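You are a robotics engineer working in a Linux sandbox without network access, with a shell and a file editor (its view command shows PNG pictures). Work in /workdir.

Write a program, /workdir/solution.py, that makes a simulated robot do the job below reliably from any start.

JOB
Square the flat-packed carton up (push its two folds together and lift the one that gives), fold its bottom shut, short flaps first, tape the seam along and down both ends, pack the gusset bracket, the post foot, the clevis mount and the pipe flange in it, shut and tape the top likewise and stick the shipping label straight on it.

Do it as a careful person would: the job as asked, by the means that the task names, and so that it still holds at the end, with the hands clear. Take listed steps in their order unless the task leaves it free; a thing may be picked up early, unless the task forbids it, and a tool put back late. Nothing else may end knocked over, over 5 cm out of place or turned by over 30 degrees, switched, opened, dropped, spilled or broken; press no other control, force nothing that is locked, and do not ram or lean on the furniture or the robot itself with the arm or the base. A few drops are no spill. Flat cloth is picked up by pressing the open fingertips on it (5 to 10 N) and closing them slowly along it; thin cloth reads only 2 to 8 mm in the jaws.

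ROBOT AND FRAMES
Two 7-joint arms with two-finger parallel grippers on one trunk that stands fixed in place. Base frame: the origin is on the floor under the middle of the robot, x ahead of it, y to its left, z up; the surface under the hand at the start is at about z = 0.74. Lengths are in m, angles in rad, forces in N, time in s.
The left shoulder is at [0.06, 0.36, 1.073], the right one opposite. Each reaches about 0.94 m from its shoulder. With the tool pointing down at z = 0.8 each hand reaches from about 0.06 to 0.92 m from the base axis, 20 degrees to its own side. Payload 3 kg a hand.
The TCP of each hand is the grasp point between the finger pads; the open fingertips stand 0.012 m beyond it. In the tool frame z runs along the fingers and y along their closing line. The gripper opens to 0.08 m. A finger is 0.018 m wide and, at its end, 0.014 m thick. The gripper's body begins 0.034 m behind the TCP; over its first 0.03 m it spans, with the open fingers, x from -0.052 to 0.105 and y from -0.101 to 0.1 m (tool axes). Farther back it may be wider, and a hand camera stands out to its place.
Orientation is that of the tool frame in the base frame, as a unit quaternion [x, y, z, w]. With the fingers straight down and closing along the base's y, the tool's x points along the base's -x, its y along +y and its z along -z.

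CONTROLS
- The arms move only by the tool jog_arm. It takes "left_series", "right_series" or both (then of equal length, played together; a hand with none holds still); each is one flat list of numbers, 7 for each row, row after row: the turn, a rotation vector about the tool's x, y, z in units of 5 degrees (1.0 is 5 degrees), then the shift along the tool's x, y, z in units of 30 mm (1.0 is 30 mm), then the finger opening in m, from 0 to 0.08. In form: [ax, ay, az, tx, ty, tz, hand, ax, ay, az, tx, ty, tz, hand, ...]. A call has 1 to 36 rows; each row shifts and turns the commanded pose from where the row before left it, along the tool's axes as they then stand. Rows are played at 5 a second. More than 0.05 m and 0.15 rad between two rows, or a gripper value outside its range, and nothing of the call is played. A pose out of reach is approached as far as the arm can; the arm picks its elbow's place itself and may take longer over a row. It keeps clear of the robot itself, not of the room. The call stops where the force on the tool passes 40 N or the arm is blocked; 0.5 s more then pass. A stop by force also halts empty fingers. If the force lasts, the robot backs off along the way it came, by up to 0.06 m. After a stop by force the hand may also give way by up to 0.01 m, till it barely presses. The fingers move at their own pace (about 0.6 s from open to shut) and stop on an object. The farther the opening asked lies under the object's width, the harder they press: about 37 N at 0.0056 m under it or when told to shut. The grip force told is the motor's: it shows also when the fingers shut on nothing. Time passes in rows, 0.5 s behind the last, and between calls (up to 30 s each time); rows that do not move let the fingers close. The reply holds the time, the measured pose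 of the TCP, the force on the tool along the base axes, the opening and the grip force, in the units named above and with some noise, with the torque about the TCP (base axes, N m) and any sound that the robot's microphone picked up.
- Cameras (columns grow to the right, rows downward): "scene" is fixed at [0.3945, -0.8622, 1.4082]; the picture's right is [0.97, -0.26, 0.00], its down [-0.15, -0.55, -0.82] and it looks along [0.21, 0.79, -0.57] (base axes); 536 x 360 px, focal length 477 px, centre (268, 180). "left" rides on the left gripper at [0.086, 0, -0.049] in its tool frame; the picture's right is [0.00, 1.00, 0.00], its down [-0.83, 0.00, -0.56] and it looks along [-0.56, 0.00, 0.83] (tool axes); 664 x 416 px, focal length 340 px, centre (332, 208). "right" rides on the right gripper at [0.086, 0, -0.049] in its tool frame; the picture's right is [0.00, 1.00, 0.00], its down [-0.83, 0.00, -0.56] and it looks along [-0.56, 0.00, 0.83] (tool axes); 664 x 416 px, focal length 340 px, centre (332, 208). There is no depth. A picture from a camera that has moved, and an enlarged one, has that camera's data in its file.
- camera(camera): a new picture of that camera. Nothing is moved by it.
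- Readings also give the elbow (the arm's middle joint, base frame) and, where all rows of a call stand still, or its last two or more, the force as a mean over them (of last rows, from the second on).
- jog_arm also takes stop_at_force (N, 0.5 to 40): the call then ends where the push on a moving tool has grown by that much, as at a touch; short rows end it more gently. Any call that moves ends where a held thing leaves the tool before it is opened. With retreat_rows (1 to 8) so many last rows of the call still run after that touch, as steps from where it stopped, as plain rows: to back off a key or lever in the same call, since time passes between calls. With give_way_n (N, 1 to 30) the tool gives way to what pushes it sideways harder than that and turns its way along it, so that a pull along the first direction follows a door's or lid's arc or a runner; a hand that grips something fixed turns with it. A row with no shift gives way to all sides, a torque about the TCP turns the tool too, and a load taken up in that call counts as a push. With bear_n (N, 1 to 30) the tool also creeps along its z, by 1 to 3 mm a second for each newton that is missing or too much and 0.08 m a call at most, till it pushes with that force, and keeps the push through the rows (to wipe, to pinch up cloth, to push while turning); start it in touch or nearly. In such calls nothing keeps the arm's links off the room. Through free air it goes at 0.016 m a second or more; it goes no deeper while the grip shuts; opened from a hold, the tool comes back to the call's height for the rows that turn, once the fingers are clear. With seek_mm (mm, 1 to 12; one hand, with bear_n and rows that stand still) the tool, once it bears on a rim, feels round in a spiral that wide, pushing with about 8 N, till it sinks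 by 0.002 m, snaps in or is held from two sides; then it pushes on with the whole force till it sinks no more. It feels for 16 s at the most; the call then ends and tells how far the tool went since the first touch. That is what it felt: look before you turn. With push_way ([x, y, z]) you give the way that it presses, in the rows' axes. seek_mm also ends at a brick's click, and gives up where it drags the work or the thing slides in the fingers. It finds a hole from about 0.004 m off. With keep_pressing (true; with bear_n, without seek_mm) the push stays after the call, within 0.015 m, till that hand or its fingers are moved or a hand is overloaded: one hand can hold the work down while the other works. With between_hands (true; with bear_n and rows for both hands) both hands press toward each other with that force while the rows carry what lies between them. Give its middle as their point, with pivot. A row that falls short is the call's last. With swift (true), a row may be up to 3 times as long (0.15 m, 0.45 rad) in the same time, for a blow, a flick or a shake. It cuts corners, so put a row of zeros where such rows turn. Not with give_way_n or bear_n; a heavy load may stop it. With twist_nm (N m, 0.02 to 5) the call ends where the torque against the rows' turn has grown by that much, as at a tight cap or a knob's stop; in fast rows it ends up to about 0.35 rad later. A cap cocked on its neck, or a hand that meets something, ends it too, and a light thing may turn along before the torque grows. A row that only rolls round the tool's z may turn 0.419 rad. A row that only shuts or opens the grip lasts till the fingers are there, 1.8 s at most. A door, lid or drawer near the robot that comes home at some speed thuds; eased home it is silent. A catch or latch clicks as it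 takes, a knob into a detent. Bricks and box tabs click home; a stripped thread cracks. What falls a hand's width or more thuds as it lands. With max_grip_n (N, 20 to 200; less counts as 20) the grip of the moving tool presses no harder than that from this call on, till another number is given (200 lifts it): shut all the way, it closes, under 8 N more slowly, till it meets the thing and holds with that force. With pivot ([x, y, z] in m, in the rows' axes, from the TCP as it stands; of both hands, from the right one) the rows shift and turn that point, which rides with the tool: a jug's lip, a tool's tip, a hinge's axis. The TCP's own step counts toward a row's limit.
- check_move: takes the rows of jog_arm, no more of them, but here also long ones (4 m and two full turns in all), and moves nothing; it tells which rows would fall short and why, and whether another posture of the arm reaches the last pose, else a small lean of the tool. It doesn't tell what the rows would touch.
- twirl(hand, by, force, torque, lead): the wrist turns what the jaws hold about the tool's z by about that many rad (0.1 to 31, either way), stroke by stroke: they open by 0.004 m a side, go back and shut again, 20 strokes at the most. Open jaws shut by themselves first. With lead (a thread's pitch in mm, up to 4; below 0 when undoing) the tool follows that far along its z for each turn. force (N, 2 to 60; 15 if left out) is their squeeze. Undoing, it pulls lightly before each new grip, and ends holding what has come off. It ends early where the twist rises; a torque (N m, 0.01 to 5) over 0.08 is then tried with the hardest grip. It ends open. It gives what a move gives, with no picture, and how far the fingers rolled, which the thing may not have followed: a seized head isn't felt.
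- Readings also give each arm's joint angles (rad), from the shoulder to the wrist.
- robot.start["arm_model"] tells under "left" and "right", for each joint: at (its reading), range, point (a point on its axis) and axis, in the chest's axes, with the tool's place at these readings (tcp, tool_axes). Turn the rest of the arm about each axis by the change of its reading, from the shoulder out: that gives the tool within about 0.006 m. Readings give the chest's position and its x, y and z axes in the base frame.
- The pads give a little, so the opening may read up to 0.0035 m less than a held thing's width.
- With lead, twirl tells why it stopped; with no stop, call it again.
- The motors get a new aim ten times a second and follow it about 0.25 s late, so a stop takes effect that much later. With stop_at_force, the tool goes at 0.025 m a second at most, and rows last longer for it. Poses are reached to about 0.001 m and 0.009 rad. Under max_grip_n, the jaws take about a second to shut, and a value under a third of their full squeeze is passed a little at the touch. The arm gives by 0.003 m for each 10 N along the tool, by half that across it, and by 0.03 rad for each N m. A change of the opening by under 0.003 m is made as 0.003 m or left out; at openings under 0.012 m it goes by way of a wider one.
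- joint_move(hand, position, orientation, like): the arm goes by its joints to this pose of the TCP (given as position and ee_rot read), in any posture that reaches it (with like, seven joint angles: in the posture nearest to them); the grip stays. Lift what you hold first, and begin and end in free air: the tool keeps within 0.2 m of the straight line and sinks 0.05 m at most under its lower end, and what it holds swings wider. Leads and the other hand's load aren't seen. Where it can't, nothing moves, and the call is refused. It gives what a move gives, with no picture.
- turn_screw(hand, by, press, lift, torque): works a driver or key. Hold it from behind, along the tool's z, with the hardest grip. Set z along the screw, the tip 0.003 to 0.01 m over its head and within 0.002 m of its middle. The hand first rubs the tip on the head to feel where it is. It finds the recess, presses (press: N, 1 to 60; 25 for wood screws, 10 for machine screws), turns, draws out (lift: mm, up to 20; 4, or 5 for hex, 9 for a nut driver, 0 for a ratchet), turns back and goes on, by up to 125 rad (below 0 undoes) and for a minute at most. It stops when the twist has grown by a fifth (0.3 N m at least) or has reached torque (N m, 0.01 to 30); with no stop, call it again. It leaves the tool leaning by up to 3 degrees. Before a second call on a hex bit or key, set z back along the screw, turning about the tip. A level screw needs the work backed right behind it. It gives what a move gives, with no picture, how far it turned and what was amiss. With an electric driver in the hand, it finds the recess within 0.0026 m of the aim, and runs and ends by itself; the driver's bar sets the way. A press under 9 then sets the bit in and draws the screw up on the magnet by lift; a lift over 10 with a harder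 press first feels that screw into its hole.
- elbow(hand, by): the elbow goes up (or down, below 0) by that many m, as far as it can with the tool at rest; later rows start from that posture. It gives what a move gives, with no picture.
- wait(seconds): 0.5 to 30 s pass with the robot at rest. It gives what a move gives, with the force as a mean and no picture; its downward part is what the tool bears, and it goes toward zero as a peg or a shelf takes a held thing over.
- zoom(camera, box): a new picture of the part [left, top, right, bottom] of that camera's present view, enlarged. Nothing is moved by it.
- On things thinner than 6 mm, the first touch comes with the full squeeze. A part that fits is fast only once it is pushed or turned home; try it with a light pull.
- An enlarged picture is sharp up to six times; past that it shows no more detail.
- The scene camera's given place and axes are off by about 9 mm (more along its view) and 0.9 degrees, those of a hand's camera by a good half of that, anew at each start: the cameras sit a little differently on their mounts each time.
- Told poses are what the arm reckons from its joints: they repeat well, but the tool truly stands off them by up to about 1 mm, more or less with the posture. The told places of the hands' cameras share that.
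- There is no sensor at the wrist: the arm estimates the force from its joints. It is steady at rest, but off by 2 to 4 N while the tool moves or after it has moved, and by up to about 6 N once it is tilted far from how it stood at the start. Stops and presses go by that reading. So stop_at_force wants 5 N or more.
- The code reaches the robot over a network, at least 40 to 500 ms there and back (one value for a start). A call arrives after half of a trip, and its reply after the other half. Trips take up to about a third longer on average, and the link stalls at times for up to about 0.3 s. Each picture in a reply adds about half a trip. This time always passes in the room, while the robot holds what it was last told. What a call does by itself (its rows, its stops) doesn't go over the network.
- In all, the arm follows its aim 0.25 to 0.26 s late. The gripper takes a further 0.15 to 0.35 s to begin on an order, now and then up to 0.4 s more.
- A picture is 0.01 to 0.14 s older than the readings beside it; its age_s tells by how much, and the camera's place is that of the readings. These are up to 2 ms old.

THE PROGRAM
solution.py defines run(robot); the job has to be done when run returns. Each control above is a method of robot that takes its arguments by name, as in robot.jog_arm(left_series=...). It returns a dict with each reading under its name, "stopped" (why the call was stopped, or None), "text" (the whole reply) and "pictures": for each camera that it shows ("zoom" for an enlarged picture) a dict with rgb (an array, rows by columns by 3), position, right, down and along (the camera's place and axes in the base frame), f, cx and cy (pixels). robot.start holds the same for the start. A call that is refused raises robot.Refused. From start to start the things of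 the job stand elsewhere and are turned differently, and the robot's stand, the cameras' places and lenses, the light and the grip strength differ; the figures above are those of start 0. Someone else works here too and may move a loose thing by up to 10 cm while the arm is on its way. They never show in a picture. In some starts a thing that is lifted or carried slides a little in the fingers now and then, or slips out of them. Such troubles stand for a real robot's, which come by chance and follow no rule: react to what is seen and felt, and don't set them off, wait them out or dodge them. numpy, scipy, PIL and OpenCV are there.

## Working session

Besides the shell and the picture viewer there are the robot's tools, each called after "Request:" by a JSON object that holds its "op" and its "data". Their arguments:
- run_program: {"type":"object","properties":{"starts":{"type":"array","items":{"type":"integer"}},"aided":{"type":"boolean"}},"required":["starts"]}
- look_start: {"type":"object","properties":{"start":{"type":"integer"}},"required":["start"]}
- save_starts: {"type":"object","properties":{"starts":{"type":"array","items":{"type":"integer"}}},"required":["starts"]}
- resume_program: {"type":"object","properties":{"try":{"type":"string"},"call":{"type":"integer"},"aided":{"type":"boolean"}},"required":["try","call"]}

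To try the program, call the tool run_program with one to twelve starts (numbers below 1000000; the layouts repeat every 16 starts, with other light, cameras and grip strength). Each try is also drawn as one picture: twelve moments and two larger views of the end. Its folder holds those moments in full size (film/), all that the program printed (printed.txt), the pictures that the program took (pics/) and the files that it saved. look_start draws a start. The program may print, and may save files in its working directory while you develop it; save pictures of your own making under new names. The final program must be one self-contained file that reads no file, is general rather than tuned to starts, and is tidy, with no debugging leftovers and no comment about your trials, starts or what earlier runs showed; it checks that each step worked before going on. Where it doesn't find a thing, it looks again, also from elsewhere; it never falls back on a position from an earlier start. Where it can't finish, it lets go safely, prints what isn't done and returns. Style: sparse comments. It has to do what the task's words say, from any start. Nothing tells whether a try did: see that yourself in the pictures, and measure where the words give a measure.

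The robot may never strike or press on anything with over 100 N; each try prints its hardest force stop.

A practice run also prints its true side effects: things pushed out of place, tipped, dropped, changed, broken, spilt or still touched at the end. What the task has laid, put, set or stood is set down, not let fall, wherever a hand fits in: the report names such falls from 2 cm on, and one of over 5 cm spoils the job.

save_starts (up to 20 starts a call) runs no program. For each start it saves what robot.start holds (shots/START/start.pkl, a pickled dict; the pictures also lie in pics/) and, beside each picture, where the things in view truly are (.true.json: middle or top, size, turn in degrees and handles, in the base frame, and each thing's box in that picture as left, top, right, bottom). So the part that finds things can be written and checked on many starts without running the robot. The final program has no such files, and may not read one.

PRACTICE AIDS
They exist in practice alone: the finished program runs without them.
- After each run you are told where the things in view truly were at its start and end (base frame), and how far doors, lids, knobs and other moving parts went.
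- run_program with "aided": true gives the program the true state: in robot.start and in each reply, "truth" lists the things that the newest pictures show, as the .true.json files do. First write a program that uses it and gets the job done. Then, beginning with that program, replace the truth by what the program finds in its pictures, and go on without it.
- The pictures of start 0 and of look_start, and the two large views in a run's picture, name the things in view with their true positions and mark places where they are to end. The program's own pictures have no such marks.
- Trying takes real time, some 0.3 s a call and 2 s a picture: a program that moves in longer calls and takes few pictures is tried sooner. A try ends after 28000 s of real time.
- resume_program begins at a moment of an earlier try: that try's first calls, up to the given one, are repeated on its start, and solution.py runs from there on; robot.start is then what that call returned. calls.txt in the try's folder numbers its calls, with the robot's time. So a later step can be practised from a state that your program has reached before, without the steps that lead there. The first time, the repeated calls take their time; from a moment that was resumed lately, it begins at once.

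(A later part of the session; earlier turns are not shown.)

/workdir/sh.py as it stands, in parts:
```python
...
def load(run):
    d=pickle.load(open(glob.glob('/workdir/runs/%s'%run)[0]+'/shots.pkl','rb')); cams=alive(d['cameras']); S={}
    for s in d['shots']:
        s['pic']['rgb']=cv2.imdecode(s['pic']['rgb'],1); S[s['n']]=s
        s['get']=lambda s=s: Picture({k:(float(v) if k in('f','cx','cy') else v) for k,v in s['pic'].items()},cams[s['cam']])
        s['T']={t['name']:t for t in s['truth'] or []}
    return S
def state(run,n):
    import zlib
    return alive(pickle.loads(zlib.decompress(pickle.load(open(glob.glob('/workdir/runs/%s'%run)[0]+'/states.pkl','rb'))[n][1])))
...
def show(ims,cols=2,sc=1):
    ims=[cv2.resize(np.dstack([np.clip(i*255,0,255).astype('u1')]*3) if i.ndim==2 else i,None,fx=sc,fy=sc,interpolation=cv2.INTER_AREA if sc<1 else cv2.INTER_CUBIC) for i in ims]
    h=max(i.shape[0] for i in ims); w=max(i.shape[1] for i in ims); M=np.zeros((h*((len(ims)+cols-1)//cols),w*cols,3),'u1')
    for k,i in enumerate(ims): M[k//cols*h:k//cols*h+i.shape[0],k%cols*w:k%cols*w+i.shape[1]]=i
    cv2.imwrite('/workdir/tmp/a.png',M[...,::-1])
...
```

```bash
cd /workdir
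F='heard: rip$|heard: rip, rip|hardest'; awk '$1>=228 && $1<=272' runs/076_start39/log.txt | grep -vE "$F" | cut -c1-165; grep -E "survey" runs/076_start39/log.txt | cut -c1-100; cat > tmp/t1.py <<'E'
exec(open('/workdir/sh.py').read())
S=load('076_start39'); j=state('076_start39',max(n for n in pickle.load(open('/workdir/runs/076_start39/states.pkl','rb')))); print(j.gun,j.gun_rest)
ims=[]
for n in S:
    if 205<n<272:
        g=S[n]['T'].get('red tape gun'); print(n,S[n]['where'][:2],g and (g['centre'],g['yaw'],g.get('tilt')))
        if S[n]['where'][0] in('raise_gun','lay_gun','take_gun') or S[n]['where'][1]=='look_for_gun' and n>250: ims.append(S[n]['pic']['rgb'])
show(ims[-4:],2,.7)
E
python3 tmp/t1.py
```

```text
232 t404 raise_gun
235 t412  droop -11.2 (array([-33.,  18.,  -2.]), np.float64(-3.5), 0) grip 36.8
235 t412 run_tape
237 t416   T climb [122   0 -41] shift [0 0 0] F [10  7  3] [-1  0  9] open 23.6
238 t420   T climb [133  -1  17] shift [13  0  0] F [ 5  6 -6] [-1  1  9] open 23.6
239 t424   T climb [142  -1 -42] shift [13  0  0] F [ 5  6 -4] [-1  1  9] open 23.2
240 t425   T climb [132   0 -42] shift [13  0  0] F [ 8  6 -1] [-1  1  9] open 23.2
241 t429   T climb [136  -1  18] shift [16  0  0] F [ 5  4 -6] [-1  1  9] open 23.6
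242 t432   T climb [143   0 -39] shift [16  0  0] F [ 3  5 -4] [0 1 8] open 23.2
243 t433   T climb [135   0 -40] shift [16  0  0] F [ 7  5 -2] [0 1 9] open 23.2
244 t437   T climb [137  -1  18] shift [17  0  0] F [ 4  3 -6] [-1  1  9] open 23.2
245 t440   T climb [145  -1 -40] shift [17  0  0] F [ 4  5 -3] [0 1 9] open 22.9
246 t443 !! run_tape the tape has not taken
246 t443 put_gun_back
256 t462 !! shut_and_tape the tape has not taken
264 t472 look_at_box 0 [ 0.6199 -0.1536] [-37  90  90  91  46  46] [0.67] | C[ 0.573 -0.214  0.866] y-35 t90 bB:47 bw:92 fB:46 lB:88 lw:88 rB:89 rw:88 
264 t472 shut_and_tape
270 t481 !! draw the right arm cannot get there (it found no way there; nothing moved)
270 t481 !! shut_and_tape the right arm cannot get there (it found no way there; nothing moved)
0 t0 survey
22 t30 survey 0.5450000000000004 {'clev': ([0.723, 0.067], [-1.0, -1.0]), 'pipe': ([0.713, 0.152], [
[ 0.88660609 -0.56503809  4.20710806] [ 0.76302874 -0.57476558  5.00412234]
206 ['side_views', 'look_at_box'] None
209 ['seek', 'look_for_gun'] ([0.764, -0.573, 0.769], 5.0, 0)
226 ['side_view', 'shut_and_tape'] None
229 ['take_gun', 'shut_and_tape'] ([0.764, -0.573, 0.769], 5.0, 0)
235 ['raise_gun', 'shut_and_tape'] ([0.773, -0.239, 1.129], -119.0, 79)
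252 ['lay_gun', 'put_gun_back'] ([0.879, -0.568, 0.806], 4.0, 16)
260 ['side_view', 'side_views'] None
263 ['side_view', 'side_views'] None
264 ['side_views', 'look_at_box'] None
267 ['seek', 'look_for_gun'] ([0.885, -0.566, 0.769], 5.0, 0)
```

View /workdir/tmp/a.png

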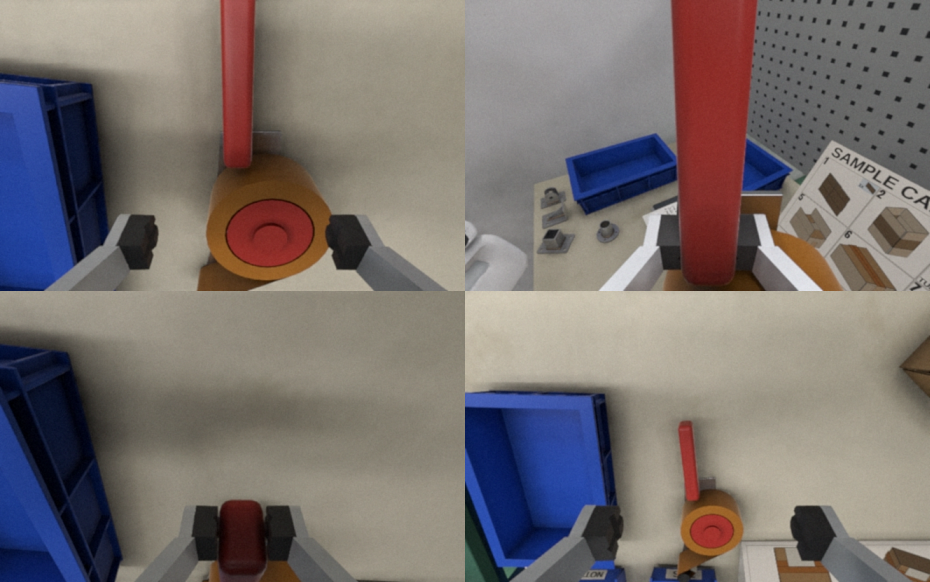

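```bash
cd /workdir && wc -l src/*.py && cat src/10_base.py && cat src/30_robot.py
```

```text
   84 src/10_base.py
  240 src/20_vision.py
  158 src/25_things.py
  131 src/28_box.py
  201 src/30_robot.py
  851 src/40_job.py
 1665 total
"""Squares up a flat-packed carton, tapes its bottom, packs four parts, tapes its top and labels it."""
import contextlib
import itertools
import re

import cv2
import numpy as np
from scipy.spatial.transform import Rotation

X, Y, Z = np.eye(3)
HANDS = ('left', 'right')
SIDE = {'left': 1, 'right': -1}
TABLE = .74


class Trouble(Exception):
    """A step did not come out as it should."""


class Slip(Trouble):
    """What a hand held has left its fingers."""


# ---------------------------------------------------------------- geometry (angles in degrees)

def vec(*values):
    return np.array(values, float)


def unit(v):
    return np.asarray(v, float) / np.linalg.norm(v)


def sin(angle):
    return np.sin(np.radians(angle))


def cos(angle):
    return np.cos(np.radians(angle))


def heading(v):
    return np.degrees(np.arctan2(v[1], v[0]))


def wrap(angle, period=360):
    return (angle + period / 2) % period - period / 2


def rot(axis, angle):
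    k = np.cross(np.eye(3), axis)
    return np.eye(3) + sin(angle) * k + (1 - cos(angle)) * k @ k


def frame(z, y):
    z = unit(z)
    y = unit(y - z * np.dot(y, z))
    return np.column_stack([np.cross(y, z), y, z])


def down(yaw=0):
    """Fingers straight down; at yaw 0 they close along y and the camera is on the robot's side."""
    return rot(Z, yaw) @ np.diag([-1., 1, -1])


def at_height(p, z):
    return vec(p[0], p[1], z)


def apart(first, second):
    return np.hypot(*np.subtract(first[:2], second[:2]))


def block(xs, ys, zs):
    return np.array(list(itertools.product(xs, ys, zs)), float)


def cylinder(x, y, radius, zs):
    return np.array([(x + radius * cos(a), y + radius * sin(a), z) for a in range(0, 360, 15) for z in zs])


def placed(solids, x, y, yaw):
    turn = rot(Z, yaw).T
    return [solid @ turn + (x, y, TABLE) for solid in solids]


# ---------------------------------------------------------------- arms and hands

SAFE = 1.07
JOINT_ROOM = vec(.1, .1, .1, .15, .1, .3, .5)
CAMERA_PLACE = vec(.086, 0, -.049)
CAMERA_AXES = np.column_stack([Y, unit((-.8275, 0, -.5614)), unit((-.5614, 0, .8275))])


class Arm:
    def __init__(self, model, chest, swing):
        self.home, self.limits, self.swing = vec(*model['at']), np.array(model['range']), swing
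        self.points, self.axes = np.add(model['point'], chest), np.array([unit(axis) for axis in model['axis']])
        self.tcp, self.tool = np.add(model['tcp'], chest), Rotation.from_matrix(np.transpose(model['tool_axes'])).as_matrix()

    def forward(self, angles):
        turn, shift, points, axes = np.eye(3), np.zeros(3), [], []
        steps = Rotation.from_rotvec(self.axes * (angles - self.home)[:, None]).as_matrix()
        for point, axis, step in zip(self.points, self.axes, steps):
            points.append(turn @ point + shift)
            axes.append(turn @ axis)
            turn, shift = turn @ step, shift + turn @ (point - step @ point)
        return turn @ self.tcp + shift, turn @ self.tool, np.array(points), np.array(axes)

    def approach(self, point, tool, angles, swing):
        """Joint angles for the pose, with the elbow leaning right by swing, and the miss that is left."""
        for _ in range(60):
            tcp, now, points, axes = self.forward(angles)
            line = unit(points[5] - points[0])
            side = unit(np.cross(line, Z))
            normal = side * cos(swing) - np.cross(side, line) * sin(swing)
            elbow = np.r_[np.cross(axes[:3], points[3] - points[:3]) @ normal, 0, 0, 0, 0]
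            slopes = np.vstack([np.cross(axes, tcp - points).T, .3 * axes.T, .3 * elbow])
            miss = np.r_[point - tcp, .3 * Rotation.from_matrix(tool @ now.T).as_rotvec(),
                         .3 * (points[0] - points[3]) @ normal]
            if abs(miss).max() < 3e-4:
                break
            step = np.linalg.solve(slopes.T @ slopes + 3e-4 * np.eye(7), slopes.T @ miss)
            angles = np.clip(angles + step * min(1, .25 / (abs(step).max() + 1e-9)), *self.limits.T)
        return angles, np.linalg.norm(miss[:6])

    def posture(self, point, tool, swing=None):
        swing = self.swing if swing is None else swing
        tries = [self.approach(point, tool, vec(0, .5, 0, 2, 0, 1.2, wrist), swing) for wrist in (0, -2.4, 1.4)]
        return min(tries, key=lambda t: max(t[1], .002) + 1e-4 * (abs(t[0][6] + .785) + abs(t[0][4])))

    def reaches(self, point, tool):
        angles, miss = self.posture(point, tool)
        return miss < .001 and angles[3] > .6 and (abs(angles[:, None] - self.limits).min(axis=1) > JOINT_ROOM).all()


def between(first, second, share):
    """The pose a share of the way from the first to the second, with the second's opening."""
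    turn = Rotation.from_matrix(first[1].T @ second[1]).as_rotvec()
    return first[0] + (second[0] - first[0]) * share, first[1] @ Rotation.from_rotvec(turn * share).as_matrix(), second[2]


def by_tip(point, axes, tip, opening=None):
    return point - axes @ tip, axes, opening


def shifted(pose, shift, opening=None):
    return pose[0] + shift, pose[1], opening


class Hands:
    """Moves the hands through poses (point, axes, opening); what is None or left out stays as it is."""

    def __init__(self, robot):
        self.robot, self.reply = robot, robot.start
        self.arms = {hand: Arm(robot.start['arm_model'][hand], robot.start['chest position'], swing)
                     for hand, swing in zip(HANDS, (0, 25))}
        self.cameras = {hand: Camera() for hand in HANDS}
        self.aim = {hand: (*self.pose(hand), .08) for hand in HANDS}
        self.divide, self.safe = -.15, SAFE
        self.rips = 0

    def pose(self, hand):
        return vec(*self.reply[hand + '_position']), Rotation.from_quat(self.reply[hand + '_ee_rot']).as_matrix()

    def force(self, hand):
        return vec(*self.reply[hand + '_force'])

    def opening(self, hand):
        return self.reply[hand + '_opening']

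    def holds(self, hand, width):
        return max(width - .005, width * .4) < self.opening(hand) < width + .004

    def go(self, step=.045, turn=8, tip=np.zeros(3), feel=None, bear=None, hitches=0, **ways):
        """The tool point `tip` goes by rows of at most step and turn. Gives True where it ended at a felt touch."""
        ways = {hand: way if isinstance(way, list) else [way] for hand, way in ways.items()}
        last = {hand: by_tip(*self.aim[hand][:2], -tip, self.aim[hand][2]) for hand in ways}
        rows = {hand: [] for hand in ways}
        for k in range(max(map(len, ways.values()))):
            goal, count = {}, 1
            for hand, way in ways.items():
                given = (*way[min(k, len(way) - 1)], None, None)
                goal[hand] = tuple(old if new is None else new for old, new in zip(last[hand], given))
                distance = np.linalg.norm(goal[hand][0] - last[hand][0])
                angle = Rotation.from_matrix(last[hand][1].T @ goal[hand][1]).magnitude()
                needed = max(distance / step, np.degrees(angle) / turn, (distance + angle * np.linalg.norm(tip)) / .048)
                count = max(count, int(np.ceil(needed - 1e-6)))
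            for hand in ways:
                steps = [between(last[hand], goal[hand], (n + 1) / count) for n in range(count)]
                rows[hand] += [by_tip(point, axes, tip, opening) for point, axes, opening in steps]
            last = goal
        options = {name: value for name, value in (('stop_at_force', feel), ('bear_n', bear)) if value}
        return self.play(rows, options, hitches)

    def play(self, rows, options, hitches):
        """Where an arm falls a little short of a row, the rest is played from where it got."""
        part = {hand: way[:36] for hand, way in rows.items()}
        series = {hand + '_series': self.series(hand, way) for hand, way in part.items()}
        self.reply = self.robot.jog_arm(**series, **options)
        text, stopped, played = self.reply['text'], self.reply['stopped'], min(map(len, part.values()))
        self.rips += ''.join(re.findall(r'heard:.*', text)).count('rip')
        hitch = re.search(r'(?:stopped in row|out of reach.*?row) (\d+).*', text)
        played = min(played, int(hitch[1])) if hitch else played
        for hand, way in part.items():
            unsure = hitch or stopped or 'bear_n' in options
            self.aim[hand] = (*self.pose(hand), way[played - 1][2]) if unsure else way[-1]
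        if 'as much as was asked' in text:
            return True
        if 'left the tool' in text:
            raise Slip('what was held has left the fingers')
        if hitch or stopped:
            behind = max(np.linalg.norm(self.aim[hand][0] - way[played - 1][0]) for hand, way in part.items())
            if not hitch or not re.search('blocked|out of reach', hitch[0]) or behind > .035 or hitches > 5:
                raise Trouble(hitch[0] if hitch else stopped)
        rest = {hand: way[played:] for hand, way in rows.items() if way[played:]}
        return bool(rest) and self.go(step=.049, turn=8.4, feel=options.get('stop_at_force'), bear=options.get('bear_n'),
                                      hitches=hitches + bool(hitch), **rest)

    def series(self, hand, way):
        numbers = []
        for (point, axes, _), (goal, turned, opening) in zip([self.aim[hand]] + way, way):
            turn = np.degrees(Rotation.from_matrix(axes.T @ turned).as_rotvec())
            numbers += [*turn / 5, *axes.T @ (goal - point) / .03, opening]
        return [float(number) for number in numbers]

    def both(self, *way, **options):
        """Moves the two hands through a way of {hand: pose}."""
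        return self.go(**{hand: [poses[hand] for poses in way] for hand in HANDS}, **options)

    def grip(self, **openings):
        self.go(**{hand: [(None, None, opening)] * 3 for hand, opening in openings.items()})

    def swing(self, hand, point, axes, elbow=None):
        """A move by the joints, through free air."""
        angles, _ = self.arms[hand].posture(point, axes, elbow)
        try:
            self.reply = self.robot.joint_move(hand=hand, position=point.tolist(), like=angles.tolist(),
                                               orientation=Rotation.from_matrix(axes).as_quat().tolist())
        except self.robot.Refused as refusal:
            raise Trouble(f'the {hand} arm cannot get there ({refusal})')
        self.aim[hand] = (*(self.pose(hand) if self.reply['stopped'] else (point, axes)), self.aim[hand][2])
        if self.reply['stopped']:
            raise Trouble(self.reply['stopped'])

    def beside(self, hand, point, room=.22):
        side = SIDE[hand]
        return vec(point[0], self.divide + side * max(side * (point[1] - self.divide), room), max(point[2], self.safe))

    def withdraw(self, *hands, room=.22):
        """Straight up, then out to each hand's own side."""
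        points = {hand: self.aim[hand][0] for hand in hands or HANDS}
        ways = {hand: [(at_height(point, max(point[2], self.safe - .02)),), (self.beside(hand, point, room),)]
                for hand, point in points.items() if np.linalg.norm(self.beside(hand, point, room) - point) > .005}
        try:
            if ways:
                self.go(**ways)
        except Trouble:
            for hand in ways:
                self.swing(hand, self.beside(hand, self.aim[hand][0], room), self.aim[hand][1])

    def above(self, **poses):
        self.withdraw(*poses)
        for hand in set(HANDS) - set(poses):
            self.withdraw(hand, room=.38)
        for hand, pose in poses.items():
            self.swing(hand, self.beside(hand, pose[0]), pose[1])
        self.go(**{hand: (at_height(pose[0], max(pose[0][2], self.safe - .02)), *pose[1:]) for hand, pose in poses.items()})

    def picture(self, hand):
        return Picture(self.robot.camera(camera=hand)['pictures'][hand], self.cameras[hand])

    def view(self, hand, eye, target, yaw):
        """A picture of the target from the eye, or from as near to it as the arm gets with ease."""
        shoulder = at_height(self.arms[hand].points[0], eye[2])
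        for _ in range(12):
            axes = frame(target - eye, rot(Z, yaw) @ Y)
            axes = np.column_stack([axes[:, 1], -axes[:, 0], axes[:, 2]]) @ CAMERA_AXES.T
            point = eye - axes @ CAMERA_PLACE
            if self.arms[hand].reaches(point, axes):
                break
            eye = eye + .025 * unit(shoulder - eye)
        self.swing(hand, point, axes)
        self.go(**{hand: [(None, None, .08)] * 2})
        return self.picture(hand)
```

```bash
cd /workdir && sed -n 1,330p src/40_job.py
```

```text
# ---------------------------------------------------------------- the job

WORK_YAW = -30
LABEL_ACROSS = .035
SWEEP = np.hypot(LONG + SHORT, 2 * (HALF_WALL + FLAP)) / 2
LEFT_VIEWS = [('left', vec(.42, .14, 1.22), vec(.62, .12, TABLE), 0), ('left', vec(.58, .3, 1.15), vec(.58, .08, TABLE), -90),
              ('left', vec(.4, .3, 1.1), vec(.55, .2, TABLE), -20), ('left', vec(.62, .1, 1.12), vec(.6, .1, TABLE), -60)]
RIGHT_VIEWS = [('right', vec(.42, -.48, 1.22), vec(.62, -.45, TABLE), 0), ('right', vec(.55, -.58, 1.15), vec(.72, -.55, TABLE), 0),
               ('right', vec(.6, -.65, 1.15), vec(.6, -.4, TABLE), 90)]
WIDE_VIEWS = [('right', vec(.42, -.3, 1.25), vec(.6, -.2, TABLE), 0), ('left', vec(.42, .1, 1.25), vec(.6, -.05, TABLE), 0)]


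def slant(yaw):
    """Fingers pointing 45 degrees down along yaw, one over the other, the camera on the right."""
    return rot(Z, yaw) @ frame((1, 0, -1), -Z)


class Job:
    def __init__(self, robot):
        self.hands = Hands(robot)
        self.edge = self.crates = self.gun = self.gun_rest = self.label = self.lying = self.box = None
        self.work = self.opening_place = self.packing_place = None
        self.parts, self.packed, self.filled = {}, [], None

    def attempt(self, action, *arguments, times=3):
        for left in reversed(range(times)):
            try:
                return action(*arguments)
            except Trouble as trouble:
                if not left:
                    raise
                print('Trying again:', trouble)

    def work_on_box(self, action, expected, fault, times=3):
        """Acts and measures the carton, again and again while fault(pictures) names something amiss."""
        def once():
            try:
                action()
            except Trouble as trouble:
                print('Interrupted:', trouble)
            amiss = fault(self.look_at_box(*expected()))
            if amiss:
                raise Trouble(amiss)
        self.attempt(once, times=times)

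    # ------------------------------------------------------------ looking

    def seek(self, what, find, views, pictures=()):
        """What find makes of the pictures, with further views added until it finds something."""
        pictures, views = list(pictures), list(views)
        while True:
            found = find(pictures) if pictures else None
            if found is not None:
                return found
            if not views:
                raise Trouble(f'the {what} is not to be seen')
            self.hands.withdraw(views[0][0])
            pictures.append(self.hands.view(*views.pop(0)))

    def survey(self):
        """Finds everything, and learns the cameras' mounts from the flat carton's outline."""
        hands = self.hands
        hands.go(**{hand: (at_height(hands.aim[hand][0], SAFE),) for hand in HANDS})
        seen = {hand: [hands.view(*views[0])] for hand, views in zip(HANDS, (LEFT_VIEWS, RIGHT_VIEWS))}
        lying = self.seek('carton', lambda pictures: find_flat_carton(pictures, 0), LEFT_VIEWS[1:] + RIGHT_VIEWS[1:],
                          seen['left'] + seen['right'])
        middle = flat_middle(lying)
        for hand, side in SIDE.items():
            seen[hand].append(hands.view(hand, middle + (-.17, .03 * side, .38), middle + .02 * X, 0))
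            seen[hand].append(hands.view(hand, middle + (-.06, .2 * side, .42), middle, -90 * side))
            if hand == 'left':
                left = [seen[hand][0], hands.view(*LEFT_VIEWS[1])]
        pictures = seen['left'] + seen['right']
        lying, found = fit(lying_carton, lying, (.02, .02, 5), pictures, Picture.card, (14, 10, 6, 4, 3, 3), [*hands.cameras.values()])
        if found < .7:
            raise Trouble('the flat carton is not clearly seen')
        self.lying, self.edge = vec(*lying, 2), find_edge(pictures)
        self.crates = find_crates(pictures + left) & (MAP[..., 0] > self.edge)
        self.gun = self.gun_rest = self.seek('tape gun', find_gun, RIGHT_VIEWS[1:], seen['right'][:2])
        self.label = self.seek('label', find_label, LEFT_VIEWS[2:], left)
        self.look_for_parts(LEFT_VIEWS[2:], left)
        self.plan_places()

    def plan_places(self):
        ahead = max(self.edge + .085, .605)
        self.work = vec(ahead, max(-.18, self.gun[1] + .3, ahead - .785), 0)
        self.packing_place = vec(max(self.edge + .085, .495 + .2 * self.edge), self.work[1], 0)
        self.opening_place = vec(max(self.edge - .025, .39), max(-.165, self.gun[1] + .425),
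                                 np.interp(self.edge, (.45, .55), (-40, -50)))
        self.hands.divide = self.work[1]

    def look_for_parts(self, views, pictures=()):
        names = [name for name in PARTS if name not in self.packed]

        def on_table(x, y):
            return (self.edge < x < self.edge + .4 and -.3 < y < .5 and apart((x - .02, y), self.label) > .085
                    and (self.box is None or apart((x, y), self.box.centre) > .1))

        def find(pictures):
            found = find_parts(pictures, names, on_table)
            self.parts = found
            return found if len(found) == len(names) and len(pictures) > 1 else None

        self.seek('whole set of parts', find, views, pictures)

    def side_view(self, hand, target):
        eye, yaw = ((-.1, .3, 1.17), -70) if hand == 'left' else ((.07, -.4, 1.17), 100)
        self.hands.withdraw(hand)
        return self.hands.view(hand, at_height(target, 0) + eye, target, yaw)

    def side_views(self, target):
        self.hands.withdraw()
        self.side_view('right', target)
        return [self.side_view('left', target), self.hands.picture('right')]

    def look_at_lying(self, expected):
        pictures = self.side_views(flat_middle(expected))
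        self.lying = self.seek('lying carton', lambda pictures: find_lying(pictures, expected), WIDE_VIEWS, pictures)

    def look_at_box(self, *expected):
        """Measures the carton, starting from each of the expected states."""
        pictures = self.side_views(at_height(expected[0].centre, expected[0].middle))
        self.box = self.seek('carton', lambda pictures: find_box(pictures, expected), WIDE_VIEWS, pictures)
        self.hands.safe = 1 if self.box.turns == 2 else SAFE
        if apart(self.box.centre, expected[0].centre) > .05:
            return self.side_views(at_height(self.box.centre, self.box.middle))
        return pictures

    def follow_box(self, *pictures):
        """Corrects the carton's place while a hand is busy."""
        box = self.box

        def moved(*place):
            return Box(box.turns, *place, *box.values()[3:])
        place, found = fit(lambda *place: moved(*place).solids(), box.values()[:3], (.01, .01, 3), pictures, Picture.card)
        if found < .4:
            raise Trouble('the carton is not where it was')
        self.box = moved(*place)

    def heights(self, without, *boxes):
        solids = [solid for name, place in self.parts.items() if name != without
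                  for solid in placed(PARTS[name].solids, *place)]
        solids += [solid for box in boxes if box for solid in box.solids()]
        return relief(self.crates, solids + placed(FEEDER, *self.label))

    # ------------------------------------------------------------ handling the parts

    def reaches_down_to(self, pose):
        return all(self.hands.arms['left'].reaches(point, pose[1]) for point in (pose[0], at_height(pose[0], 1)))

    def choose_grip(self, name, place, heights, way):
        """A (turn, tilt, rise, play) for which the hand is clear.

        A 'roomy' or 'packing' grip suits the part's slot, a 'square' one lies on its faces, an 'askew' one need not."""
        kind = PARTS[name]
        period = {'square': min(kind.period, 180), 'askew': 15}.get(way, kind.period) or 30
        yaws = [wrap(place[2] + kind.across + turn + 90) - 90 for turn in range(0, 360, period)]
        yaws.sort(key=lambda yaw: abs(yaw + 100))
        tilts = (kind.tilt, kind.tilt + 8) if way in ('roomy', 'packing') else (0, 15, -15, 25, -25)
        fits = {'roomy': [(.02, .003)], 'askew': [(.025, .01), (.02, 0)]}.get(way, [(.02, .003), (.009, 0), (.008, -.005)])
        for (play, margin), rise, yaw, tilt in itertools.product(fits, (0, .003, .006), yaws, tilts):
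            grip = yaw - place[2], tilt, rise, play
            pose = kind.grip_pose(place, *grip)
            if headroom(heights, pose, margin) > .001 and self.reaches_down_to(pose):
                return grip
        return None

    def close_on(self, name, grip):
        hands, kind = self.hands, PARTS[name]
        pose = kind.grip_pose(self.parts[name], *grip)
        hands.withdraw('left')
        hands.swing('left', at_height(pose[0], 1), pose[1])
        for height in (.11, .03):
            hands.go(left=[shifted(pose, height * Z, pose[2])] * 3)
            place, found = refit(kind.solids, self.parts[name], [hands.picture('left')], Picture.metal,
                                 (16, 10, 6, 4, 3), kind.period > 0)
            if found < .15 or apart(place, self.parts[name]) > .012:
                raise Trouble(f'the {name} is not where it was')
            self.parts[name] = place
            pose = kind.grip_pose(place, *grip)
        hands.go(left=pose, step=.01, feel=10)
        hands.grip(left=0)
        return pose

    def take_part(self, name, grip):
        hands, pose = self.hands, self.close_on(name, grip)
        if not hands.holds('left', PARTS[name].width) or hands.pose('left')[0][2] > pose[0][2] + .005:
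            hands.grip(left=pose[2])
            raise Trouble(f'the {name} is not gripped')

    def tug(self, name, heights):
        """Drags a hemmed-in part into the open by whichever of its sides the hand gets at."""
        hands, place = self.hands, self.parts[name]
        grip = self.choose_grip(name, place, heights, 'askew')
        if grip is None:
            raise Trouble(f'there is no room to grip the {name}')
        pose, room = self.close_on(name, grip), clearance(heights)
        steps = sorted((step for length in (.03, .06, .09) for step in cylinder(0, 0, length, [0])),
                       key=lambda step: -room[cell(np.linspace(place, place + step, 6))].sum())
        steps = (step for step in steps if place[0] + step[0] > self.edge + .05
                 and headroom(heights, shifted(pose, step, 0), 0) > 0 and self.reaches_down_to(shifted(pose, step)))
        hands.go(left=shifted(pose, next(steps, 0) + .001 * Z, 0), step=.008, feel=10)
        hands.grip(left=pose[2])
        self.leave_part(.12)
        self.look_for_parts(LEFT_VIEWS)

    def carry(self, name, yaws, tilt, goal, height, lean=np.eye(3)):
        """Lifts the held part and takes it over the goal, turning between the two yaws."""
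        hands = self.hands
        start = at_height(hands.aim['left'][0], height)
        hands.go(left=(start,), step=.025)
        way = [(start + (at_height(goal, height) - start) * share, down(np.interp(share, (0, 1), yaws)) @ rot(Y, tilt))
               for share in (.25, .5, .75, 1)]
        hands.go(left=way[:2] + [(point, lean @ axes) for point, axes in way[2:]], step=.03)
        if not hands.holds('left', PARTS[name].width):
            raise Trouble(f'the {name} has left the fingers')

    def handle(self, action, name):
        """Runs action(name); after a failure the part is put down, if still held, and looked for afresh."""
        hands = self.hands

        def once():
            if name not in self.parts:
                hands.withdraw('left')
                if self.box and self.has_come_in(name):
                    return
                self.look_for_parts(LEFT_VIEWS)
            try:
                action(name)
            except Trouble:
                if hands.aim['left'][2] == 0 and hands.holds('left', PARTS[name].width):
                    self.set_down(name, self.parts[name])
                hands.grip(left=PARTS[name].width + .02)
                self.parts.pop(name, None)
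                raise
        self.attempt(once, times=5)

    def set_down(self, name, place):
        hands, kind = self.hands, PARTS[name]
        point, start = placed([kind.grip], *place)[0], hands.aim['left'][0]
        if apart(point, start) > .02:
            hands.go(left=[(at_height(start, .95),), (at_height(point, .95),)], step=.03)
        hands.go(left=(at_height(hands.aim['left'][0], point[2] + .02),), step=.02)
        hands.go(left=(hands.aim['left'][0] - .022 * Z,), step=.004, feel=6)
        hands.grip(left=kind.width + .02)
        self.leave_part(.1)

    def leave_part(self, rise):
        hands = self.hands
        hands.go(left=(hands.aim['left'][0] + rise * Z,), step=.025)
        hands.swing('left', at_height(hands.aim['left'][0], hands.safe), hands.aim['left'][1])

    def open_boxes(self):
        """Wherever the carton may stand while it is packed."""
        return [self.box] if self.box else [Box(2, *self.packing_place[:2] + (ahead, .02), WORK_YAW, 90, -69, -69, -69, -69)
                                            for ahead in (-.02, 0, .015)]

    def in_the_way(self, name, place, heights, way='packing'):
        if self.box is None:
            middles = flat_middle(self.opening_place), (flat_middle(self.opening_place) + flat_middle(self.lying)) / 2
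            if apart(place, middles[0]) < SWEEP + .05 or apart(place, middles[1]) < SWEEP + .01 or apart(place, self.work) < .24:
                return True
        return self.choose_grip(name, place, heights, way) is None

    def park(self, name):
        """Sets a part down on the nearest free spot from which it can be packed."""
        kind, place = PARTS[name], self.parts[name]
        now, later = self.heights(name, self.box), self.heights(name, *self.open_boxes())
        grip = self.choose_grip(name, place, now, 'square')
        if grip is None:
            return self.tug(name, now)
        free = clearance(later) > kind.radius + .004
        spots = block(np.arange(self.edge + .045, self.edge + .3, .01), np.arange(0, .4, .015), [0])
        spots = sorted(spots[free[cell(spots)]], key=lambda spot: apart(spot, place))
        yaw = place[2] + grip[0]
        for spot, turned in itertools.product(spots, sorted(range(-180, 1, 45), key=lambda other: abs(other - yaw))):
            goal = vec(*spot[:2], turned - grip[0] if kind.period else 0)
            pose = kind.grip_pose(goal, turned - goal[2], *grip[1:3], .02)
            if headroom(now, pose) > .002 and not self.in_the_way(name, goal, later, 'roomy') and self.reaches_down_to(pose):
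                break
        else:
            raise Trouble(f'there is no free spot for the {name}')
        self.take_part(name, grip)
        way = np.linspace(at_height(place, 0), spot, 20)[:, None] + cylinder(0, 0, .05, [0])
        self.carry(name, (yaw, turned), grip[1], pose[0], pose[0][2] + now[cell(way)].max() - TABLE + .02)
        self.set_down(name, goal)
        self.parts[name] = goal

    def clear_way(self, name):
        for _ in range(4):
            if not self.in_the_way(name, self.parts[name], self.heights(name, *self.open_boxes())):
                return
            self.park(name)
        raise Trouble(f'the {name} cannot be got into the open')

    def make_room(self):
        for name in sorted(PARTS, key=lambda name: -self.parts[name][1]):
            self.handle(self.clear_way, name)

    # ------------------------------------------------------------ squaring up

    def draw(self, start, end, first_yaw, last_yaw):
        """Slides a thing over the table under the right hand's open fingertips, pressed on it at start."""
        hands, start = self.hands, start + FINGERTIP
        hands.above(right=(start, down(first_yaw), .08))
        hands.go(right=(start + .02 * Z,))
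        hands.go(right=(start,), step=.008)
        hands.go(right=[(start,)] * 4, bear=10)
        start = hands.aim['right'][0]
        end = at_height(end, start[2])
        hands.go(right=[(start + (end - start) * .7,), (end, down(last_yaw))], step=.012, turn=4, bear=10)
        hands.go(right=(hands.aim['right'][0] + .03 * Z,), step=.01)

    def slide_flat(self):
        """Draws the flat carton to where both its folds are free."""
        goal = self.opening_place
        self.hands.withdraw()
        self.draw(flat_middle(self.lying) + .015 * Z, flat_middle(goal), self.lying[2] + 90, goal[2] + 90)
        self.look_at_lying(vec(*goal, 2))

    def unfold(self):
        """Pushes the folds together and lifts the right one, past square, as the card springs back."""
        hands, turn = self.hands, rot(Z, self.lying[2] + 90)
        fold = at_height(self.lying, TABLE)

        def poses(corner, squeeze=.012, lift=0.):
            tilt = np.clip(corner - 42, 11, 33)
            left = vec(0, -squeeze / 2, max(.004, .0015 + .018 * sin(tilt)) + lift)
```

```bash
cd /workdir && sed -n 330,620p src/40_job.py
```

```text
            left = vec(0, -squeeze / 2, max(.004, .0015 + .018 * sin(tilt)) + lift)
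            right = vec(0, .001 + squeeze / 2 - LONG - SHORT * cos(corner), .0093 + SHORT * sin(corner) + lift)
            return {'left': by_tip(fold + turn @ left, turn @ rot(X, -tilt) @ down(-90), vec(-.009, 0, .012), .05),
                    'right': by_tip(fold + turn @ right, turn @ rot(X, 18) @ down(-90), vec(.009, 0, .012), .05)}

        hands.above(**poses(0, -.016))
        hands.both(poses(0, -.016, .03))
        hands.both(poses(0, -.016), step=.008)
        hands.both(poses(0), step=.005)
        corners = *range(4, 85, 4), *range(78, 31, -6)
        hands.both(*[poses(corner, lift=np.clip(corner - 32, 0, 8) * .0004) for corner in corners], step=.012)
        hands.go(step=.02, **{hand: (hands.aim[hand][0] + turn @ vec(0, .02 * side, .01),) for hand, side in SIDE.items()})
        self.look_at_lying(vec(*self.lying[:3], 36))

    def open_up(self):
        self.look_at_lying(self.lying)
        if self.lying[3] < 25:
            for _ in range(3):
                if apart(self.lying, self.opening_place) > .02 or abs(self.lying[2] - self.opening_place[2]) > 6:
                    self.slide_flat()
            self.unfold()
        if self.lying[3] < 25:
            raise Trouble('the carton has not opened')
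        self.stand_up()

    def stand_up(self):
        """Takes the carton by the upper of its bottom flaps and stands it bottom up on the work place."""
        hands, (_, _, yaw, corner) = self.hands, self.lying
        along, depth = along_fold(self.lying), rot(Z, yaw) @ Y
        point = (at_height(self.lying, TABLE + 1.5 * BOARD + SHORT * sin(corner) + .012)
                 + along * (SHORT * cos(corner) + LONG / 2 - .04) - depth * (HALF_WALL + .055))
        axes = rot(Z, yaw) @ rot(X, 62) @ down()
        hands.above(right=(point - .05 * depth, axes, .07))
        hands.go(right=(point - .055 * depth + .005 * Z,))
        hands.go(right=[(point - .005 * Z,), (point, axes, .035)], step=.02)
        hands.grip(right=0)
        try:
            if not hands.holds('right', BOARD):
                raise Trouble('the flap is not gripped')
            goal = self.work + rot(Z, WORK_YAW) @ vec(SHORT * cos(corner) / 2 - .04, SHORT * sin(corner) / 2, TABLE + .232)
            hands.go(right=[(point + .08 * Z,), (point + .17 * Z, rot(Z, yaw) @ rot(X, 35) @ down()),
                            (goal + .04 * Z, down(WORK_YAW))], step=.025, turn=6)
            hands.go(right=(goal - .015 * Z,), step=.006, feel=6)
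        finally:
            hands.grip(right=.05)
            hands.go(right=(hands.aim['right'][0] - .07 * hands.aim['right'][1][:, 2],))

    def shear(self):
        """Holds the two short flaps and bends the corners past square and back."""
        hands, box = self.hands, self.box

        def pose(hand, share, corner, lean=10, out=.056, opening=0.):
            side, yaw = -SIDE[hand], box.yaw + (WORK_YAW - 4 - box.yaw) * share
            turn = rot(Z, yaw + corner - 90)
            point = (box.centre + (self.work - box.centre) * share + rot(Z, yaw) @ vec(side * LONG / 2, 0, box.rim - BOARD)
                     + turn @ vec(side * (BOARD / 2 + out * sin(lean)), 0, out * cos(lean)))
            return point, turn @ rot(Y, side * lean) @ down(90 * side), opening

        def go(step, *way):
            hands.both(*[{hand: pose(hand, *point) for hand in HANDS} for point in way], step=step, turn=6)

        hands.above(**{hand: pose(hand, 0, box.corner, 0, .15, .05) for hand in reversed(HANDS)})
        go(.025, (0, box.corner, 0, .056, .05))
        try:
            go(.02, (0, box.corner, 0, .056, .02), *[(0, box.corner, 0)] * 2, (0, box.corner))
            if not all(hands.holds(hand, BOARD) for hand in HANDS):
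                raise Trouble('the short flaps are not gripped')
            go(.02, *[(share, box.corner + (130 - box.corner) * share) for share in np.linspace(0, 1, 13)])
            go(.002, *[(1, 142)] * 3)
            go(.02, *[(1, corner) for corner in np.linspace(142, 94, 7)])
        finally:
            hands.grip(left=.04, right=.04)
        go(.02, (1, 94, 10, .13, .04))

    def out_of_square(self, pictures=None):
        box = self.box
        return ((not 86 < box.corner < 98 or apart(box.centre, self.work) > .025 or abs(box.yaw - WORK_YAW) > 7)
                and 'the carton does not stand square on the work place')

    def bend_square(self):
        self.work_on_box(self.shear, lambda: [Box(0, *self.work[:2], WORK_YAW, 90, *self.box.values()[4:]), self.box],
                         self.out_of_square)

    def square_up(self):
        self.attempt(self.open_up, times=4)
        self.look_at_box(Box(0, *self.work[:2], WORK_YAW, self.lying[3]))
        self.bend_square()

    # ------------------------------------------------------------ the flaps

    def spread(self, sides, far):
        """Bends two opposite flaps outward so far that they stay out of the hands' way."""
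        hands, box = self.hands, self.box

        def pose(side, angle, out, gap, lean):
            lean = {FAR: .6 * lean, BACK: min(lean, 13)}.get(side, lean)
            return box.on_flap(side, max(0, box.flaps[side]) if angle is None else angle, out, gap, lean, face=-1)

        def poses(angle, out, gap=0., lean=15):
            return {hand: pose(side, angle, out, gap, lean) for hand, side in zip(HANDS, sides)}

        hands.above(**poses(None, .15, .01, 18))
        hands.both(poses(None, .11, .006, 18), poses(None, .058, .006, 18), step=.03)
        hands.both(*[poses(-angle, .055, lean=15 + max(0, angle - 90) / 4) for angle in np.linspace(0, far, 14)], step=.012)
        hands.both(*[poses(-angle, .055) for angle in (100, 80, 50, 30)], poses(-10, .15, lean=20), step=.02)

    def fold_short_flaps(self):
        hands, box = self.hands, self.box
        ways = {}
        for hand, side, lean in (('left', NEAR, 24), ('right', FAR, 14)):
            def pose(angle, out, more=0.):
                return box.on_flap(side, angle, under_flap(angle, lean, out) + more, lean=lean)
            first = min(box.flaps[side], 20) - np.interp(box.flaps[side], (-69, 0), (7, 14))
            ways[hand] = ([pose(first, .065, .025), pose(first, .065, .003)],
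                          [pose(angle, .06 - max(angle, 0) * .00012) for angle in np.linspace(first, 120, 18)],
                          [pose(angle, .047) for angle in (90, 65, 40)] + [pose(10, .15)])
        hands.above(**{hand: way[0][0] for hand, way in ways.items()})
        for k, step in enumerate((.03, .012, .02)):
            hands.go(step=step, **{hand: way[k] for hand, way in ways.items()})

    def fold_long_flaps(self):
        """The left hand holds the short flaps under the front one, then folds the back one and stays on the seam."""
        hands, box = self.hands, self.box

        def front(angle, out=.06, more=0.):
            return box.on_flap(FRONT, angle, under_flap(angle, 32, out) + more, lean=32, along=-.06, opening=.04)

        def back(angle, out=.06, more=0., gap=0.):
            lean = np.interp(angle, (0, 80), (22, 0))
            axes = rot(Z, box.yaw) @ rot(X, -lean) @ rot(Y, -20) @ down()
            point, upright, _ = box.on_flap(BACK, angle, under_flap(angle, lean, out) + more, gap, along=-.075)
            return by_tip(point + upright @ PAD, axes, PAD + .032 * Y, .05)

        def behind(pose, side):
            first = min(box.flaps[side], 10) - 7
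            return [pose(first + 16, more=.05), pose(first, more=.02), pose(first, more=.003)]

        def arc(pose, side, end):
            return [pose(angle, .066 - max(0, angle + 20) * .00022) for angle in np.linspace(min(box.flaps[side], 10) - 5, end, 15)]

        def over(along, across, above):
            return by_tip(box.at(along, across, above), down(box.yaw - 90), PAD, .08)

        hands.above(right=front(-25, .2), left=over(0, .048, .15))
        hands.go(step=.03, left=over(0, .048, .07 if box.flaps[BACK] < 0 else .1), right=behind(front, FRONT))
        if box.flaps[BACK] < 0:
            hands.go(step=.008, left=over(0, .048, .0055))
        hands.go(step=.012, right=arc(front, FRONT, 60))
        hands.go(step=.02, left=[over(0, .055, .09), over(-.02, .14, .13)], right=[front(60, .049), front(75, .045)])
        hands.go(step=.004, right=front(85, .043))
        hands.go(step=.03, left=[back(-30, .17)] + behind(back, BACK))
        hands.go(step=.012, left=arc(back, BACK, 75))
        hands.go(step=.004, left=[back(85, .045), back(90, .045, gap=-.004)])
        hands.go(step=.02, right=[front(60), front(0, .15)])

    def spread_until(self, sides, far):
        self.work_on_box(lambda: self.spread(sides, far), lambda: [self.box.having(-far / 2, *sides), self.box],
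                         lambda _: max(self.box.flaps[side] for side in sides) > 20 - far / 2 and 'a flap is not spread')

    def shut_short_flaps(self):
        self.work_on_box(self.fold_short_flaps, lambda: [self.box.having(60, NEAR, FAR), self.box],
                         lambda _: min(self.box.flaps[NEAR], self.box.flaps[FAR]) < 30 and 'a short flap is not folded')

    # ------------------------------------------------------------ taping

    def look_for_gun(self):
        near = ('right', at_height(self.gun, 1.1) - .14 * X, at_height(self.gun, TABLE), 0)
        self.gun = self.seek('tape gun', find_gun, [near] + RIGHT_VIEWS + WIDE_VIEWS)

    def restore_gun(self):
        """Finds the gun, and draws it back if it has left its place."""
        for _ in range(4):
            self.look_for_gun()
            turn = wrap(self.gun_rest[2] - self.gun[2])
            if apart(self.gun, self.gun_rest) < .015 and abs(turn) < 8:
                return
            self.draw(*(placed([GUN_ROLL], *place)[0] for place in (self.gun, self.gun_rest)), -turn / 2, turn / 2)
            self.gun = self.gun_rest
        raise Trouble('the tape gun is not in its place')

    def gun_grip(self, place):
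        pose = placed([GUN_GRIP], *place)[0], down(place[2]) @ rot(Y, GUN_TILT), .05
        return shifted(pose, np.clip(.002 - headroom(relief(self.crates, []), pose), 0, .012) * Z, .05)

    def take_gun(self):
        """Gives the roller's place in the frame of a tool that stands square to the gun."""
        hands = self.hands
        pose = self.gun_grip(self.gun)
        hands.swing('right', at_height(pose[0], 1.02), pose[1])
        hands.go(right=[shifted(pose, .1 * Z, .08)] * 3)
        place, found = refit(GUN_RED, self.gun, [hands.picture('right')], Picture.scarlet)
        if found < .35 or apart(place, self.gun) > .012:
            raise Trouble('the tape gun is not where it was')
        self.gun, pose = place, self.gun_grip(place)
        hands.go(right=shifted(pose, .04 * Z, .05))
        hands.go(right=pose, step=.01, feel=10)
        hands.grip(right=0)
        if not hands.holds('right', HANDLE) or hands.pose('right')[0][2] > pose[0][2] + .005:
            hands.grip(right=.05)
            raise Trouble('the tape gun is not gripped')
        return down(place[2]).T @ (placed([GUN_ROLLER], *place)[0] - hands.aim['right'][0])

    def raise_gun(self, roller):
        """Brings the gun roller down over the carton's far end and gives its droop in the fingers."""
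        hands, box = self.hands, self.box
        hands.go(right=(hands.aim['right'][0] + .22 * Z,), step=.03)
        hands.go(right=[(box.at(.11, 0, .07), rot(Z, box.yaw) @ frame(Y, X))] * 3, tip=roller, turn=6)
        droop = gun_droop(hands.picture('right'))
        if not hands.holds('right', HANDLE) or droop is None or not -24 < droop < 14:
            raise Trouble('the tape gun has slipped')
        return droop

    def run_tape(self, roller, droop):
        """Up the far wall, along the seam and down the near wall, where tilting the gun cuts the tape."""
        hands, box = self.hands, self.box
        ahead, shift, roller = rot(Z, box.yaw) @ X, np.zeros(3), rot(Y, droop) @ roller
        grip, width = hands.reply['right_finger_force'], hands.opening('right')

        def roll(step, *way):
            hands.go(right=[(box.at(along, 0, above) + shift, rot(Z, box.yaw) @ rot(Y, -lean) @ frame(Y, X) @ rot(Y, -droop))
                            for along, above, lean in way], tip=roller, step=step, turn=4 if step < .02 else 6)

        def press_on_wall(along, above, lean, depth):
            """Until the arm gives way, or the gun prises the fingers apart, by some millimetres at the roller."""
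            inward = -np.sign(along) * ahead
            for _ in range(6):
                roll(.003, (along, above, lean))
                give = (by_tip(*hands.aim['right'][:2], -roller)[0] - by_tip(*hands.pose('right'), -roller)[0]) @ inward
                give += (hands.opening('right') - width) / .016 * abs(hands.aim['right'][1][2] @ roller)
                shift[:] += inward * (depth - give)
                if give > .6 * depth:
                    return
            raise Trouble('the roller does not meet the wall')

        def climb(lean):
            """Presses harder each time until the tape is heard to pay out on the way up."""
            for depth in (.0055, .008, .0105):
                press_on_wall(.118, -.041, lean, depth)
                rips = hands.rips
                roll(.004, (.118, .019, lean))
                if hands.rips > rips:
                    return
                roll(.008, (.135, .019, lean), (.135, -.041, lean), (.129, -.041, lean))
            raise Trouble('the tape has not taken')

        def press_on_top(unloaded):
            for _ in range(6):
                roll(.002, (.099, .015, 8))
                load = hands.force('right')[2] - unloaded
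                if 4 < load < 15:
                    return
                shift[2] += np.clip((load - 9) / 3500, -.002, .004)
            raise Trouble('the roller does not meet the top')

        def on_back_flap(gap):
            return shifted(box.on_flap(BACK, 90, .024, gap, lean=40), at_height(shift, 0), .08)

        far, near = np.interp(grip, (20, 28), (-48, -28)), np.interp(grip, (20, 28), (80, 66))    # a weak grip needs a short lever
        roll(.02, (.135, .025, -12), (.133, -.041, -28), (.129, -.041, far))
        unloaded = hands.force('right')[2]
        try:
            climb(far)
            roll(.003, (.114, .02, -10), (.104, .02, 8))
            press_on_top(unloaded)
            roll(.004, (.045, .015, 8))
            hands.go(left=[(box.at(-.08, 0, .04),), (box.at(-.09, .1, .06),), (box.at(-.05, .12, .06), on_back_flap(0)[1]),
                           on_back_flap(.02)], step=.03)
            hands.go(left=on_back_flap(-.002), step=.004)
            roll(.006, (-.096, .016, 15))
            shift[2] = 0
            roll(.003, (-.109, .018, 25), (-.121, .015, 40), (-.127, .006, 55), (-.126, -.002, near - 8), (-.122, -.004, near))
            press_on_wall(-.114, -.004, near, .0065)
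            roll(.004, (-.114, -.04, near))
            roll(.003, (-.115, -.041, 60), (-.116, -.042, 47), (-.118, -.042, 40))
            roll(.008, (-.151, -.037, 40))
        finally:
            self.tear_off(roller)

    def tear_off(self, roller):
        """Takes the gun up and away while the left hand still holds the carton."""
        hands, box = self.hands, self.box
        along, _, above = rot(Z, box.yaw).T @ (by_tip(*hands.pose('right'), -roller)[0] - box.at(0, 0))
        along = np.sign(along) * max(abs(along), .14) if above < .008 else along
        upright = rot(Z, box.yaw) @ rot(Y, -15 * (along < 0)) @ frame(Y, X)
        hands.go(right=[(box.at(along, 0, above),), (box.at(along, 0, .04), upright), (box.at(min(along, .1), -.06, .12),)],
                 tip=roller, step=.025, turn=6)

    def put_gun_back(self, roller):
        hands = self.hands
        hands.go(left=(hands.aim['left'][0] - .06 * hands.aim['left'][1][:, 2],), step=.02)
        hands.withdraw('left')
```

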